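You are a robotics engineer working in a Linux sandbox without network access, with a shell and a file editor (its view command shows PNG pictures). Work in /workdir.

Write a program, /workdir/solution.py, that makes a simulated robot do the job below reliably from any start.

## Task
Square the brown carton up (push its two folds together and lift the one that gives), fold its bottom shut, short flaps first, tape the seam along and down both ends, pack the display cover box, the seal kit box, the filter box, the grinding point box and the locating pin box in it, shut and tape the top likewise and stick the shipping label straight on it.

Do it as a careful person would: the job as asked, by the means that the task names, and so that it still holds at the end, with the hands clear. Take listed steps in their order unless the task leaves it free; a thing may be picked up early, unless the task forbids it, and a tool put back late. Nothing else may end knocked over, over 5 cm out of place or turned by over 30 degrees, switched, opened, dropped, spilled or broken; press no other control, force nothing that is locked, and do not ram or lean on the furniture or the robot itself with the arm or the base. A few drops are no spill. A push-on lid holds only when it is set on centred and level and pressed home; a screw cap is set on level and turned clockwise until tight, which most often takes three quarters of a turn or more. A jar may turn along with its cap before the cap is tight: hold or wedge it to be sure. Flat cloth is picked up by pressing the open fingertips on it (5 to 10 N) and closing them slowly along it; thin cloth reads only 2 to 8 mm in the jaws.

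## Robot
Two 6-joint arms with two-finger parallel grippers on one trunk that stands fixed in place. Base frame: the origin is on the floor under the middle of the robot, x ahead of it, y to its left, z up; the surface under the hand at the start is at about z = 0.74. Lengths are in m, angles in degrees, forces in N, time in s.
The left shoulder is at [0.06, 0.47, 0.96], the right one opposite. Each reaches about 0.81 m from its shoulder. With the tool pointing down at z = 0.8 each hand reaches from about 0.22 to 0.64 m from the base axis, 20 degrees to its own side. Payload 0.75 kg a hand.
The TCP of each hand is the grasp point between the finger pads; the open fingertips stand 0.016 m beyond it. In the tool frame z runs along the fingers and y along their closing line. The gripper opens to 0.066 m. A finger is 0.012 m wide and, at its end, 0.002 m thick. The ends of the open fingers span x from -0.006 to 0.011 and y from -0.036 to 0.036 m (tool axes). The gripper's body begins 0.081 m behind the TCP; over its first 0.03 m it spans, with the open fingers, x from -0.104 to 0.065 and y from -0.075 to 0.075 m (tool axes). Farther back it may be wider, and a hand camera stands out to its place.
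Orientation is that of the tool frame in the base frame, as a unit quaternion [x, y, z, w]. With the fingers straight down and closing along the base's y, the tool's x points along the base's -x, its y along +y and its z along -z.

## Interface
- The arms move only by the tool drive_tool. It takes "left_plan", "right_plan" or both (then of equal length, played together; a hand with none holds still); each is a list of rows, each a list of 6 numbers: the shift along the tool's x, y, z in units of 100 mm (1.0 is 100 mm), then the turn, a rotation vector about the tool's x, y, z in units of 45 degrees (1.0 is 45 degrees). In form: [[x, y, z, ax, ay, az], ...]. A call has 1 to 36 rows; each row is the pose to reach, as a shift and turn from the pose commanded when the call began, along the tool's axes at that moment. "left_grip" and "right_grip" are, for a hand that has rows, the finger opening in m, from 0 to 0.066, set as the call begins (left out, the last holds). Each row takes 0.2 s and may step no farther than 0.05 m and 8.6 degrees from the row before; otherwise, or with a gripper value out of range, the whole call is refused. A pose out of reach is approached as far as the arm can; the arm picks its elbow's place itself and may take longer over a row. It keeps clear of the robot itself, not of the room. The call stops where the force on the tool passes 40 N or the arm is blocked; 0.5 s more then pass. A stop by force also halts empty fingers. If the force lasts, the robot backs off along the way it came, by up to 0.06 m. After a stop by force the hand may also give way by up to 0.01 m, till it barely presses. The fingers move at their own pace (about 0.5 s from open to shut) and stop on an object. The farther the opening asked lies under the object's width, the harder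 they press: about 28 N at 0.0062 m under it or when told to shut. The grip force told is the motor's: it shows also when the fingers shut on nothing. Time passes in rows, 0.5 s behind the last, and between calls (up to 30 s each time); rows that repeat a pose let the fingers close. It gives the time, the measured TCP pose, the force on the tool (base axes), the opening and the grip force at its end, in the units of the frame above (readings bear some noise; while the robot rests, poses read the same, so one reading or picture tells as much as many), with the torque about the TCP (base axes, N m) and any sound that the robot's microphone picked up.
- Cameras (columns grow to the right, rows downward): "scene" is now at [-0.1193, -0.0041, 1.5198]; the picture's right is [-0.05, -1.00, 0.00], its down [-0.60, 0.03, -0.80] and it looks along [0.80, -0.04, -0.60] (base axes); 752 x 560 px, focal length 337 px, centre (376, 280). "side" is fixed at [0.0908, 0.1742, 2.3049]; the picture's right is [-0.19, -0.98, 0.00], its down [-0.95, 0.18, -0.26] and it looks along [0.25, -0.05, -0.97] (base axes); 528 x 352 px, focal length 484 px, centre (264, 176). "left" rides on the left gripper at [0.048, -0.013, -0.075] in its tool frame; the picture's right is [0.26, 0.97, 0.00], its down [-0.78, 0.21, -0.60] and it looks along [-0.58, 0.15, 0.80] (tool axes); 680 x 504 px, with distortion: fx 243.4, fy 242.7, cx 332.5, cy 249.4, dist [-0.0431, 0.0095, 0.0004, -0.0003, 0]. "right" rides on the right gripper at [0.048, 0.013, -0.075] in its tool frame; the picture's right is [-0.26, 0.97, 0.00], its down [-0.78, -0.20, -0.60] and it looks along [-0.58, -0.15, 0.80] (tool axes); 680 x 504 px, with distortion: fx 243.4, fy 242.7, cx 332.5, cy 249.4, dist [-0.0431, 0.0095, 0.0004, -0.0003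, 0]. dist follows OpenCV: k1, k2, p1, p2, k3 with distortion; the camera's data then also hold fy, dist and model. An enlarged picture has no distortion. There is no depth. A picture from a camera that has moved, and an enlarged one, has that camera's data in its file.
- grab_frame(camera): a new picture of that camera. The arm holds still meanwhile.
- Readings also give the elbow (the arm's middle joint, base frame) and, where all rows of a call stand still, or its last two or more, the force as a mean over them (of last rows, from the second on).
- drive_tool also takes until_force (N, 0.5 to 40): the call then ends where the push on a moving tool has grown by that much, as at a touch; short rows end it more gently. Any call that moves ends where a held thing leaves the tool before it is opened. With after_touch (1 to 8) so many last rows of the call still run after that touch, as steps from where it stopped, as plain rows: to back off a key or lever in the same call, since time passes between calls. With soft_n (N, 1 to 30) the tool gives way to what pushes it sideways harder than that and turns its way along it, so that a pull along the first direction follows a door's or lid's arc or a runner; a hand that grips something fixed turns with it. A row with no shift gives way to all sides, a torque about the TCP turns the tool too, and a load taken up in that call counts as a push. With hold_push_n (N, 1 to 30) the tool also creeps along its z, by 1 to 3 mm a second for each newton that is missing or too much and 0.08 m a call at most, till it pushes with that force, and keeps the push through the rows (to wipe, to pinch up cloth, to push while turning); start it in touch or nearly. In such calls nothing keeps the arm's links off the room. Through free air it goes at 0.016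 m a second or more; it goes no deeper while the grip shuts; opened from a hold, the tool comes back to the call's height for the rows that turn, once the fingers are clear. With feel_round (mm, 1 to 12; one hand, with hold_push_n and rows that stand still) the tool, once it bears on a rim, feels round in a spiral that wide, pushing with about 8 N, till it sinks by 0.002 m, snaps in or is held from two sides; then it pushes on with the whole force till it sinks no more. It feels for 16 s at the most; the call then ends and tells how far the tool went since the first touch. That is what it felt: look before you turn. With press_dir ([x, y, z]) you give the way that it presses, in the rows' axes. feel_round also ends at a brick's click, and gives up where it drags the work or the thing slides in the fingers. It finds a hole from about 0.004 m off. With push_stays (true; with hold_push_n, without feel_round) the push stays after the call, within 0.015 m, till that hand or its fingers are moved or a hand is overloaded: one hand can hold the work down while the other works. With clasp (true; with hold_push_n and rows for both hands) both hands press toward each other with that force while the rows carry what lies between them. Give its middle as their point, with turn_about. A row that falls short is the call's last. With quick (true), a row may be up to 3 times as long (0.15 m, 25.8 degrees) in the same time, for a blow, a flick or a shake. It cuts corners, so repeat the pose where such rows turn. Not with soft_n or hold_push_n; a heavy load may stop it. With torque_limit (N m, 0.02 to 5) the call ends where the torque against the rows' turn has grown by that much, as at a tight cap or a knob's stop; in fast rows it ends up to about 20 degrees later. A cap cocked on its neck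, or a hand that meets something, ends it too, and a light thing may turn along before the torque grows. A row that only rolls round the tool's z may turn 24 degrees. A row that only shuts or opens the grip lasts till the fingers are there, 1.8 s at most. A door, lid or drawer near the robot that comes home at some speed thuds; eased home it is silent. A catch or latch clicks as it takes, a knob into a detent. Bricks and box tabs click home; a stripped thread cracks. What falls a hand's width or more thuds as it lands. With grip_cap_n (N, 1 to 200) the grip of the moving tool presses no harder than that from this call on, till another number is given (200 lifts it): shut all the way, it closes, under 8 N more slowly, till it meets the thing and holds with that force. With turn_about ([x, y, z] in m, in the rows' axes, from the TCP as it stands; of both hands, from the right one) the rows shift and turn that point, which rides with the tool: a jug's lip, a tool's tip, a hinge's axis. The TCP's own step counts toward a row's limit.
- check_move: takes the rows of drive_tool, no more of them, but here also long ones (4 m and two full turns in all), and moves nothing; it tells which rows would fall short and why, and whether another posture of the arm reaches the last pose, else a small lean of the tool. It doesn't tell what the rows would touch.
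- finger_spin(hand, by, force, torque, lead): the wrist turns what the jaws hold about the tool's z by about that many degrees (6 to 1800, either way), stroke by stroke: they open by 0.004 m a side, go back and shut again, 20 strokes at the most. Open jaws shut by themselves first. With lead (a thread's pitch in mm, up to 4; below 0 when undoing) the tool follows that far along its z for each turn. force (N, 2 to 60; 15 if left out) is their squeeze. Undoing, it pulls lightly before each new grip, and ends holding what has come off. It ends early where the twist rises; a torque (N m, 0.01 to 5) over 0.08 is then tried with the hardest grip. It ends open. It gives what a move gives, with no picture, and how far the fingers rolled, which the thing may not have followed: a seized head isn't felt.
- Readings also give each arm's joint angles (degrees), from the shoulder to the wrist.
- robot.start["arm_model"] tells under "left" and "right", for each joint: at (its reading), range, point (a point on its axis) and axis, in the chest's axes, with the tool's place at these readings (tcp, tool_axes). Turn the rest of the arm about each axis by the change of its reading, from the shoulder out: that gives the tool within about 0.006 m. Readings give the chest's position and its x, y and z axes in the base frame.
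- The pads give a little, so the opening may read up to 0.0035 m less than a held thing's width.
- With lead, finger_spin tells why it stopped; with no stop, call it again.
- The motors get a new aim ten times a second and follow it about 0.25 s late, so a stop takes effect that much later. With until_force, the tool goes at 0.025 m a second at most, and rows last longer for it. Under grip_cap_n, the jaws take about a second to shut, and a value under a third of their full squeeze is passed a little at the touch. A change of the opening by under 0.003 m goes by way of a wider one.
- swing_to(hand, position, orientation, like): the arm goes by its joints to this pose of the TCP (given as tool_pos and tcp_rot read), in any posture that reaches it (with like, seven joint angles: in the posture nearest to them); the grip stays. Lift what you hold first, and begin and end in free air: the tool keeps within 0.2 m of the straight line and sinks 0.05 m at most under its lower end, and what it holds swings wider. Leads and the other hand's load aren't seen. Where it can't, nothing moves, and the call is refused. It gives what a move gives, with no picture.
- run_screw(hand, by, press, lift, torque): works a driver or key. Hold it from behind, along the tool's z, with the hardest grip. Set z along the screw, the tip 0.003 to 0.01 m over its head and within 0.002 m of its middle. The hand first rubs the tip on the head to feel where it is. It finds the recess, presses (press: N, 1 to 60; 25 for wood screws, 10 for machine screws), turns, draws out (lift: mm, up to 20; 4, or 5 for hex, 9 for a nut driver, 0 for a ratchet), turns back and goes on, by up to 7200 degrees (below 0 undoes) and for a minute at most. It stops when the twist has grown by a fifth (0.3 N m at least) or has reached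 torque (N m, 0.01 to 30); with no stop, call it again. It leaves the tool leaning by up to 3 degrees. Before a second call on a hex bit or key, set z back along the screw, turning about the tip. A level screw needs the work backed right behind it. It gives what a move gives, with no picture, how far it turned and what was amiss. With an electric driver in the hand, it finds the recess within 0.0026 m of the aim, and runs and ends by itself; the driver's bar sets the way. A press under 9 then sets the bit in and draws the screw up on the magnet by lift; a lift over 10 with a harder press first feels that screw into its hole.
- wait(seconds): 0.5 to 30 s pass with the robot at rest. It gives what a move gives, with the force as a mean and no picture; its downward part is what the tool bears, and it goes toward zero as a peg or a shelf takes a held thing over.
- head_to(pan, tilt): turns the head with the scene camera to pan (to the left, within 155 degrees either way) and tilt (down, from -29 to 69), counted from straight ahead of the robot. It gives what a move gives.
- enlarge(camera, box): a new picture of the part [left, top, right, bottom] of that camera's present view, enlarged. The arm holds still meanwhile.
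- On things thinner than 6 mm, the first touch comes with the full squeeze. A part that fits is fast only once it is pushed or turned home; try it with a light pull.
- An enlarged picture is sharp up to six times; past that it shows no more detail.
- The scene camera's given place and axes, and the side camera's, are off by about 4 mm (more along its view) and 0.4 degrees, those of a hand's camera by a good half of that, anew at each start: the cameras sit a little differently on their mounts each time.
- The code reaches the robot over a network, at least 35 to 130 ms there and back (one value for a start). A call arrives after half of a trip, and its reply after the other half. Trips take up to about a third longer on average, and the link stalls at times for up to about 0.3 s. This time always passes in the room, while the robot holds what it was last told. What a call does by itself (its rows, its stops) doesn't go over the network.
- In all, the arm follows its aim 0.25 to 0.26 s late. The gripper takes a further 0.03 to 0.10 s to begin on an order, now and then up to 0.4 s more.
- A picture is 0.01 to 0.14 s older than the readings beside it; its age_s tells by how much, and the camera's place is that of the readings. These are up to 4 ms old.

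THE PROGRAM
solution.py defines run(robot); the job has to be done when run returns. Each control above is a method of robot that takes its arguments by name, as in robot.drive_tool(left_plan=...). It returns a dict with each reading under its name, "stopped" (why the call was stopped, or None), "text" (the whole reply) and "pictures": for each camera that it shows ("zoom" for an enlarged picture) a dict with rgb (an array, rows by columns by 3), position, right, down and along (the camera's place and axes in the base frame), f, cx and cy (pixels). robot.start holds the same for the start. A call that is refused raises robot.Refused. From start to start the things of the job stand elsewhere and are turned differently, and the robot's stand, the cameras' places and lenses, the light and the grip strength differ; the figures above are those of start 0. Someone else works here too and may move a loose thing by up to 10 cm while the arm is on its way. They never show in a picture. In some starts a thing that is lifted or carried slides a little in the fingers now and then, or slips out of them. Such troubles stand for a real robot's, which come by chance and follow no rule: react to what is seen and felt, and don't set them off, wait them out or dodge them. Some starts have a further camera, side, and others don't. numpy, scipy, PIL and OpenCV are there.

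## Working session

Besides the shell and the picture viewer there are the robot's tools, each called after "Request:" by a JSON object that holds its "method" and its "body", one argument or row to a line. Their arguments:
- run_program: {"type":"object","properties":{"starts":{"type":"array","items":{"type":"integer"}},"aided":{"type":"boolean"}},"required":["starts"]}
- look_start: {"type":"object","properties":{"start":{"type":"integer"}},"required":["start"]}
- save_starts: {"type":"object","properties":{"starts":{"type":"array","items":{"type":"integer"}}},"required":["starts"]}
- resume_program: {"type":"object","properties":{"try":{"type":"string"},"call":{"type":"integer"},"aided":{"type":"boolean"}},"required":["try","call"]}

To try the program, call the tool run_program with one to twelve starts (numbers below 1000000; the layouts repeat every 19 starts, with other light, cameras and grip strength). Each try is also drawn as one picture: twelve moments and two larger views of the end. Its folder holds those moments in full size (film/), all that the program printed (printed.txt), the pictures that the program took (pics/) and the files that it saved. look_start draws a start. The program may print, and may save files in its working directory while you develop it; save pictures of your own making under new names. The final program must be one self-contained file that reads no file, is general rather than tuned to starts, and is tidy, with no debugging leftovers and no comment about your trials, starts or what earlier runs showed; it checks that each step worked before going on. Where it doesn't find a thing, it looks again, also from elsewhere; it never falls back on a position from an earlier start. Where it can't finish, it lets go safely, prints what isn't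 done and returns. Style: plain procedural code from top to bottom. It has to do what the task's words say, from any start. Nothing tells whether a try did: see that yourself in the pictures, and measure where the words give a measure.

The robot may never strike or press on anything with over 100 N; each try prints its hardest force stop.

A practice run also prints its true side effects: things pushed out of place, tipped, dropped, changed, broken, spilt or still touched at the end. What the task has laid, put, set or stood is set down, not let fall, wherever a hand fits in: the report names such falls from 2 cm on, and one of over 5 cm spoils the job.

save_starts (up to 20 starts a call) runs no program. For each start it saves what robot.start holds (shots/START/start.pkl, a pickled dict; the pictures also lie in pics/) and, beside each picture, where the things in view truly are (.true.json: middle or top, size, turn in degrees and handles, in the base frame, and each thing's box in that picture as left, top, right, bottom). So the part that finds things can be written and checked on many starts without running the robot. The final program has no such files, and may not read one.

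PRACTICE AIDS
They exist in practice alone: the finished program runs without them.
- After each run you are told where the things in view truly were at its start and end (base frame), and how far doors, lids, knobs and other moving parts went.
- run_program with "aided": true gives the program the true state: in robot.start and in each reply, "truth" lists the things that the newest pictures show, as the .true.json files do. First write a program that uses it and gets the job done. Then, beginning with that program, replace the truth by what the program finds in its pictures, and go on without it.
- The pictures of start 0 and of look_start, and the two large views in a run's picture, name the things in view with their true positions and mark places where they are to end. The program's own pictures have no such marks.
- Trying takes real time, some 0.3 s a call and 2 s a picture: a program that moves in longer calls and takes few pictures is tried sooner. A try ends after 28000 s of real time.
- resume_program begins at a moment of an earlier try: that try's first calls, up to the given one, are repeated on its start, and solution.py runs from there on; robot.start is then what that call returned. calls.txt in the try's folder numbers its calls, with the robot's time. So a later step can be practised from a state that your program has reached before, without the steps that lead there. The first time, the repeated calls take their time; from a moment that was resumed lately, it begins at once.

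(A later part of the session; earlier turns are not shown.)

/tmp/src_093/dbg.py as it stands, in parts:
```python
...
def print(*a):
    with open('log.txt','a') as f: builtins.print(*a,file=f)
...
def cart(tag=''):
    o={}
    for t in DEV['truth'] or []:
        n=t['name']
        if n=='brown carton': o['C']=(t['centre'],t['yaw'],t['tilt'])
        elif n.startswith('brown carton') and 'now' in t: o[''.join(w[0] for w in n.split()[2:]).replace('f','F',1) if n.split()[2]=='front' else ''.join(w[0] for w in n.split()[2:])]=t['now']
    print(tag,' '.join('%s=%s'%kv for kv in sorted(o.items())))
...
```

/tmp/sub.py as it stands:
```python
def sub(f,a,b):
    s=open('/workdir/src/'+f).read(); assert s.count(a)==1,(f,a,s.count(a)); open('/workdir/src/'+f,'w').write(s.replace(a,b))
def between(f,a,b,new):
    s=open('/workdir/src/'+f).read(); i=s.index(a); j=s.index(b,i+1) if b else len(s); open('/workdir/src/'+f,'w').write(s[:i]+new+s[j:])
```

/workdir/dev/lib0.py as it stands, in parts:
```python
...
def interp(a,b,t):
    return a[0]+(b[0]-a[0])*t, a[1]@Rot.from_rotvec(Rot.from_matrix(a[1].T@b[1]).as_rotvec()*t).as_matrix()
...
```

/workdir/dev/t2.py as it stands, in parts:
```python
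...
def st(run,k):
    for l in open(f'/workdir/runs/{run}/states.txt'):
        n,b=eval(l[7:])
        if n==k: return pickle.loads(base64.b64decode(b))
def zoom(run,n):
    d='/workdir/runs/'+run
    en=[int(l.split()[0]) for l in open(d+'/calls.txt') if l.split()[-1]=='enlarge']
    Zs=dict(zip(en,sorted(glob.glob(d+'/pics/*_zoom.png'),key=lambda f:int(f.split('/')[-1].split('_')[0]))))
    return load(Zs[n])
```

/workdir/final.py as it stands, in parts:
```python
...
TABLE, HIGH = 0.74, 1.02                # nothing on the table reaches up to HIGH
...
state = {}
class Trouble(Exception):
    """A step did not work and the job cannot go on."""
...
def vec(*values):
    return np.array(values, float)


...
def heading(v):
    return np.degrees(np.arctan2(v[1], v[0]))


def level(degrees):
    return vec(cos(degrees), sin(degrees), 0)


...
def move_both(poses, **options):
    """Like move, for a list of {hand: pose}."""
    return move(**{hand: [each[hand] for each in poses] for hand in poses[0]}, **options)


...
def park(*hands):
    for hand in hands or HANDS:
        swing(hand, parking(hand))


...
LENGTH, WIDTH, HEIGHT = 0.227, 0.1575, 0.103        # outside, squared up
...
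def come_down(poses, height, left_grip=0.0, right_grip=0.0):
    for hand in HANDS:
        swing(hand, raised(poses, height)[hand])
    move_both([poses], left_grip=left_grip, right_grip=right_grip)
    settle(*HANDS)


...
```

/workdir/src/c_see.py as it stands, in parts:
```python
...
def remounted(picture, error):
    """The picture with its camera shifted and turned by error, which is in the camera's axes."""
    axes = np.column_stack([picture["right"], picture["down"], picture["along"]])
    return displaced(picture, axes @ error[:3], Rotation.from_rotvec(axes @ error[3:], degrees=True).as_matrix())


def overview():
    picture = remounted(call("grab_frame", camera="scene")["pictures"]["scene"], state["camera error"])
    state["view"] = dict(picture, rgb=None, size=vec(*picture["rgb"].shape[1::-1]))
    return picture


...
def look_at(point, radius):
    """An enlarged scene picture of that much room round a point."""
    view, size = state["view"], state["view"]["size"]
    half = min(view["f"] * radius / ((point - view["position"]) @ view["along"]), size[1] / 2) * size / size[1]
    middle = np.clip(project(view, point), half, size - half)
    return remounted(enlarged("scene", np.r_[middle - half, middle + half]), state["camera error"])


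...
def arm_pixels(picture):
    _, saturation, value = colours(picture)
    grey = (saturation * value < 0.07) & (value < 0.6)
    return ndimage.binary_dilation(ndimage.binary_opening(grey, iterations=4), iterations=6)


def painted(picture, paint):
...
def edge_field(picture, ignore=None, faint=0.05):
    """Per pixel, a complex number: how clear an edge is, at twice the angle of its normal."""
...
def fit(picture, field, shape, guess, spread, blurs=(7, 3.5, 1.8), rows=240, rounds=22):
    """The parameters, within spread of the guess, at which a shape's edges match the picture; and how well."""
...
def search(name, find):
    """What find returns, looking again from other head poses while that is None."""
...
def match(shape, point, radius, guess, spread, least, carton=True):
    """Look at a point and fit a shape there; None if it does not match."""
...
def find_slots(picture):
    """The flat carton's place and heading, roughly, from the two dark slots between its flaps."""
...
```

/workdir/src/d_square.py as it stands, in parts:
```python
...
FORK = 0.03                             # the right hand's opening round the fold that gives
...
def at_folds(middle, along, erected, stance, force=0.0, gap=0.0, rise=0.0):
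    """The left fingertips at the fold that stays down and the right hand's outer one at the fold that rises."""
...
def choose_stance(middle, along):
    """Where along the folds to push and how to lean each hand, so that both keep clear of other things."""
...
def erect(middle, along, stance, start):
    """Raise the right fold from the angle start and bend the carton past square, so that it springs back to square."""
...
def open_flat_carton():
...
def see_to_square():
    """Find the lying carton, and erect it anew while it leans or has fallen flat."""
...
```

```bash
cd /workdir; for s in 3 8; do echo == $s; grep -vE "^(gun \[|block|asides|  SHORT|hinge|touch|pinch|table|88 |133 l|82 l)" runs/097_start$s/log.txt | awk '/^slots|^stance/{f=1} f' | sed -E 's/ (Fbf|Ftf|bbf|btf|lbf|ltf|rbf|rtf|rw|lw)=[-0-9.]+//g; s/ q \[.*//' | cut -c1-130 | tr '\n' '|' | sed 's/  */ /g'; echo; done
```

```text
== 3
slots [ 0.363 0.474 0.085 -82. ]|match [ 0.4706 0.0819 -81.6864] 0.243|stance (np.float64(0.9544288607389868), (0, (0, -5)))|rise 0.0007791974802639724|12 0|14 1|17 3|26 7|36 15|match [ 0.4137 -0.0558 -82.7836 85.0451] 0.096|match [ 0.4686 0.0825 -82.0262 23.3862] 0.208| C=([0.465, 0.079, 0.742], -82.0, 0) bw=158.4|stance (np.float64(0.9544288607389868), (0, (0, -5)))|82 r tip [ 0.41 -0.113 0.899] err [-8. 10. -1.] rot [0.4 0.2 1.4] F [ 7. 4. -1.] w 0.0299|85 r tip [ 0.412 -0.116 0.892] err [-6. -1. -8.] rot [-0.9 0.9 0.7] F [-7. -4. 0.] w 0.0299|lower 0.011 r tip [ 0.415 -0.115 0.88 ] err [-3. -2. -9.] rot [-0.8 0.5 0.2] F [1. 0. 3.] w 0.0299|133 r tip [ 0.423 -0.012 0.849] err [ 5. -12. -11.] rot [-1.7 0.6 -0.4] F [-6. -7. 0.] w 0.0299| C=([0.451, -0.009, 0.742], -69.0, 0) bw=155.2| C=([0.451, -0.009, 0.742], -69.0, 0) bw=155.2|match [ 0.4484 -0.0336 -82.8273 95.9353] 0.046|match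 [ 0.4554 -0.0085 -68.282 25.0873] 0.251| C=([0.451, -0.009, 0.742], -69.0, 0) bw=155.2|stance (np.float64(33.13202848378356), (0, (-10, 0)))|82 r tip [ 0.418 -0.12 0.903] err [-1. 3. 3.] rot [0.4 0. 0.2] F [ 7. -0. 1.] w 0.0302|85 r tip [ 0.42 -0.119 0.902] err [ 1. -4. 2.] rot [ 0.1 0.3 -0.1] F [-7. -7. 10.] w 0.0296|lower 0.0 r tip [ 0.42 -0.118 0.902] err [ 1. -5. 2.] rot [-0.2 0.5 -0.6] F [-8. -8. 12.] w 0.0296|133 r tip [ 0.429 -0.011 0.86 ] err [ 10. -11. -1.] rot [-0.7 -0.1 -1.2] F [-6. -8. 9.] w 0.0299| C=([0.414, -0.021, 0.742], -89.0, 0) bw=45.0| C=([0.414, -0.024, 0.742], -89.0, 0) bw=84.5|match [ 0.4182 -0.0247 -88.8248 91.919 ] 0.293| C=([0.414, -0.024, 0.742], -89.0, 0) bw=87.8| C=([0.414, -0.024, 0.742], -89.0, 0) bw=87.8|MARK done 122 t 155.8|
== 8
slots [ 0.354 0.327 0.077 -94. ]|match [ 0.323 0.0752 -92.6341] 0.155|stance (np.float64(1.0945652589379504), (0, (0, -5)))|rise -0.0012467352219154614|12 -1|14 0|17 3|26 8|36 15|match [ 0.35 -0.0624 -91.9295 85.0242] 0.118|match [ 0.3484 -0.069 -92.9527 11.6147] 0.094|match [ 0.347 -0.0625 -92.0383 85.1991] 0.138|match [ 0.35 -0.0663 -92.1095 84.7831] 0.11|match [ 0.3222 0.0726 -91.9251 23.2934] 0.129|match [ 0.3474 -0.0664 -91.9862 87.4744] 0.134|match [ 0.35 -0.0584 -91.4426 83.219 ] 0.113|match [ 0.3507 -0.0578 -91.7366 12.0829] 0.091|match [ 0.3469 -0.0586 -92.0118 83.1014] 0.135|slots [ 0.283 0.357 0.087 -92. ]|match [ 0.3474 0.0868 -90.1857] 0.086|slots [ 0.289 0.355 0.083 -92. ]|match [ 0.3474 0.083 -90.4207] 0.088|slots [ 0.298 0.359 0.089 -92. ]|match [ 0.3477 0.0902 -90.0496] 0.083|
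```

```bash
cd /workdir; python3 - <<'E'
exec(open('/tmp/sub.py').read())
between('c_see.py','def find_lying_carton','def match_carton','''def find_fallen_carton():
    """Like find_lying_carton, for one that has sunk back most of the way; its slots then show farther off than they are."""
    x, y, yaw = find_slots(look_at(vec(0.42, 0.05, TABLE), 0.3))
    middle = vec(x - 0.028, y - 0.015, TABLE)
    found = match(lying_carton, middle + WIDTH / 2 * level(yaw), 0.22, (*middle[:2], yaw, 20), (0.032, 0.025, 5, 18), 0.1)
    return None if found is None else (vec(*found[:2], 0), level(found[2]), found[3])


def find_lying_carton(middle, along):
    """The middle and heading of the wall that it lies on, and how far it is erected; or None."""
    for erected, spread, least in ((92, (0.03, 0.045, 10, 9), 0.19), (70, (0.07, 0.11, 18, 60), 0.17)):
        found = match(lying_carton, middle + (TABLE + 0.06) * Z, 0.24, (*middle[:2], heading(along), erected), spread, least)
        if found is not None and abs(found[3] - erected) < 0.9 * spread[3]:
            return vec(*found[:2], 0), level(found[2]), found[3]
    return None


''')
between('d_square.py','def see_to_square','def square_up','''def see_to_square():
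    """Find the lying carton, and erect it anew while it leans or has fallen back."""
    for _ in range(6):
        try:
            middle, along, erected = search("carton", lambda: find_lying_carton(*state["carton"])); cart()
        except Trouble:
            park()
            middle, along, erected = search("carton", find_fallen_carton); cart()
        state["carton"] = middle, along
        if erected > 86:
            return
        if erected < 12:
            open_flat_carton()
            continue
        start, stance = (erected - 3, choose_stance(middle, along)) if erected < 45 else (min(erected, 80), (0, (0, 0)))
        come_down(at_folds(middle, along, start, stance, gap=0.02), 0.1, right_grip=FORK)
        move_both([at_folds(middle, along, start, stance, force) for force in (0, np.interp(start, (26, 50), (12, 6)))], step=0.01)
        erect(middle, along, stance, start)
    raise Trouble("the carton does not stay square")


''')
E
grep -c "def match_carton" src/c_see.py; grep -c "def square_up" src/d_square.py
cat > /tmp/t106.py <<'E'
exec(open('/workdir/dev/t2.py').read())
note=lambda *a:None
for run,ns in (('097_start8',range(92,117)),('096_start106',range(88,110)),('096_start3',range(110,132)),('097_start8',range(60,70))):
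    calls={int(l.split()[0]):l.split()[-1] for l in open('/workdir/runs/%s/calls.txt'%run) if l[0].isdigit()}
    for n in ns:
        if calls.get(n)=='enlarge' and calls.get(n+1)=='enlarge' and not glob.glob('/workdir/runs/%s/s%04d.jpg'%(run,n)):
            s=st(run,n+1); state.update(s)
            a,b=[remounted(zoom(run,k),s['camera error']) for k in (n,n+1)]
            x,y,yaw=find_slots(a)
            print(run,n,np.round([x,y,yaw],3),*fit(b,edge_field(b,arm_pixels(b)|ndimage.binary_dilation(painted(b,"white"),iterations=6)),lying_carton,(x-0.028,y-0.015,yaw,20),(0.032,0.025,5,18)))
E
python3 /tmp/t106.py
```

```text
1
1
097_start8 106 [  0.357   0.087 -92.   ] [  0.3203   0.0732 -92.1949  24.5222] 0.12931075945467718
097_start8 110 [  0.355   0.083 -92.   ] [  0.32     0.0719 -92.0403  24.5973] 0.12822696315194956
097_start8 114 [  0.359   0.089 -92.   ] [  0.321    0.0749 -92.081   24.4   ] 0.13564201305026488
096_start106 107 [   0.431    0.141 -108.   ] [   0.3881    0.1248 -108.6445   23.7588] 0.25045726643868854
096_start3 121 [  0.508   0.001 -70.   ] [  0.4558  -0.01   -68.3085  24.6662] 0.24075756920145475
096_start3 125 [  0.506   0.001 -70.   ] [  0.4552  -0.0074 -68.4191  24.123 ] 0.23773298948693639
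097_start8 69 [  0.327   0.077 -94.   ] [  0.3235   0.0784 -93.6374   2.0066] 0.11570061937445353
```

```bash
cd /workdir; : > dev/e.py; python3 tidy.py; cp final.py solution.py; python3 -m py_compile solution.py; rm -rf /tmp/src_098; cp -r src /tmp/src_098; cp final.py /tmp/final_098.py; diff /tmp/final_093.py final.py | grep '^[<>]' | cut -c1-150 | head -90
```

```text
unused globals set()
1933 lines
> def find_fallen_carton():
>     """Like find_lying_carton, for one that has sunk back most of the way; its slots then show farther off than they are."""
>     x, y, yaw = find_slots(look_at(vec(0.42, 0.05, TABLE), 0.3))
>     middle = vec(x - 0.028, y - 0.015, TABLE)
>     found = match(lying_carton, middle + WIDTH / 2 * level(yaw), 0.22, (*middle[:2], yaw, 20), (0.032, 0.025, 5, 18), 0.1)
>     return None if found is None else (vec(*found[:2], 0), level(found[2]), found[3])
> 
> 
>     def bent(angle):
>         target = at(angle, 6)["right"]
>         return shifted(target, -lower * np.interp(angle, (100, 125), (1, 0)) * Z, target[2])
> 
>     # If the outer fingertip has slid down past the fold, the inner one has to hold the carton on the table.
>     lower = 0.011 * (measured("right")[0][2] < wanted("right")[0][2])
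>     move(right=bent(86), step=0.006)
<     move(right=[at(angle, 6)["right"] for angle in (95, 105, 115, 125, 133)], step=0.015)
>     move(right=[bent(angle) for angle in (95, 105, 115, 125, 133)], step=0.015)
> def open_flat_carton():
>     rise = 0.0
>     for _ in range(8):
>         middle, along = search("carton", find_flat_carton)
>         stance = choose_stance(middle, along)
>         higher = crack_open(middle, along, stance, rise)
>         if not higher:
>             return erect(middle + 0.007 * along, along, stance, 36)
>         rise += higher
>         park()
>     raise Trouble("the carton does not open")
> 
> 
<     """Find the lying carton, and erect it anew while it leans."""
<     for _ in range(4):
<         middle, along, erected = search("carton", lambda: find_lying_carton(*state["carton"]))
>     """Find the lying carton, and erect it anew while it leans or has fallen back."""
>     for _ in range(6):
>         try:
>             middle, along, erected = search("carton", lambda: find_lying_carton(*state["carton"]))
>         except Trouble:
>             park()
>             middle, along, erected = search("carton", find_fallen_carton)
<         start, stance = min(erected, 80), (0, (0, 0))
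>         if erected < 12:
>             open_flat_carton()
>             continue
>         start, stance = (erected - 3, choose_stance(middle, along)) if erected < 45 else (min(erected, 80), (0, (0, 0)))
<         move_both([at_folds(middle, along, start, stance, force) for force in (0, 6)], step=0.01)
>         move_both([at_folds(middle, along, start, stance, force) for force in (0, np.interp(start, (26, 50), (12, 6)))], step=0.01)
<     rise = 0.0
<     for _ in range(8):
<         middle, along = search("carton", find_flat_carton)
<         stance = choose_stance(middle, along)
<         higher = crack_open(middle, along, stance, rise)
<         if not higher:
<             break
<         rise += higher
<         park()
<     else:
<         raise Trouble("the carton does not open")
<     erect(middle + 0.007 * along, along, stance, 36)
>     open_flat_carton()
<         handle, u = state["things"]["gun"] = search("tape gun", find_gun)
>         try:
>             handle, u = state["things"]["gun"] = search("tape gun", find_gun)
>         except Trouble:
>             break
<     raise Trouble("the tape gun cannot be put back")
>     print("The tape gun does not lie as it did.")
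```

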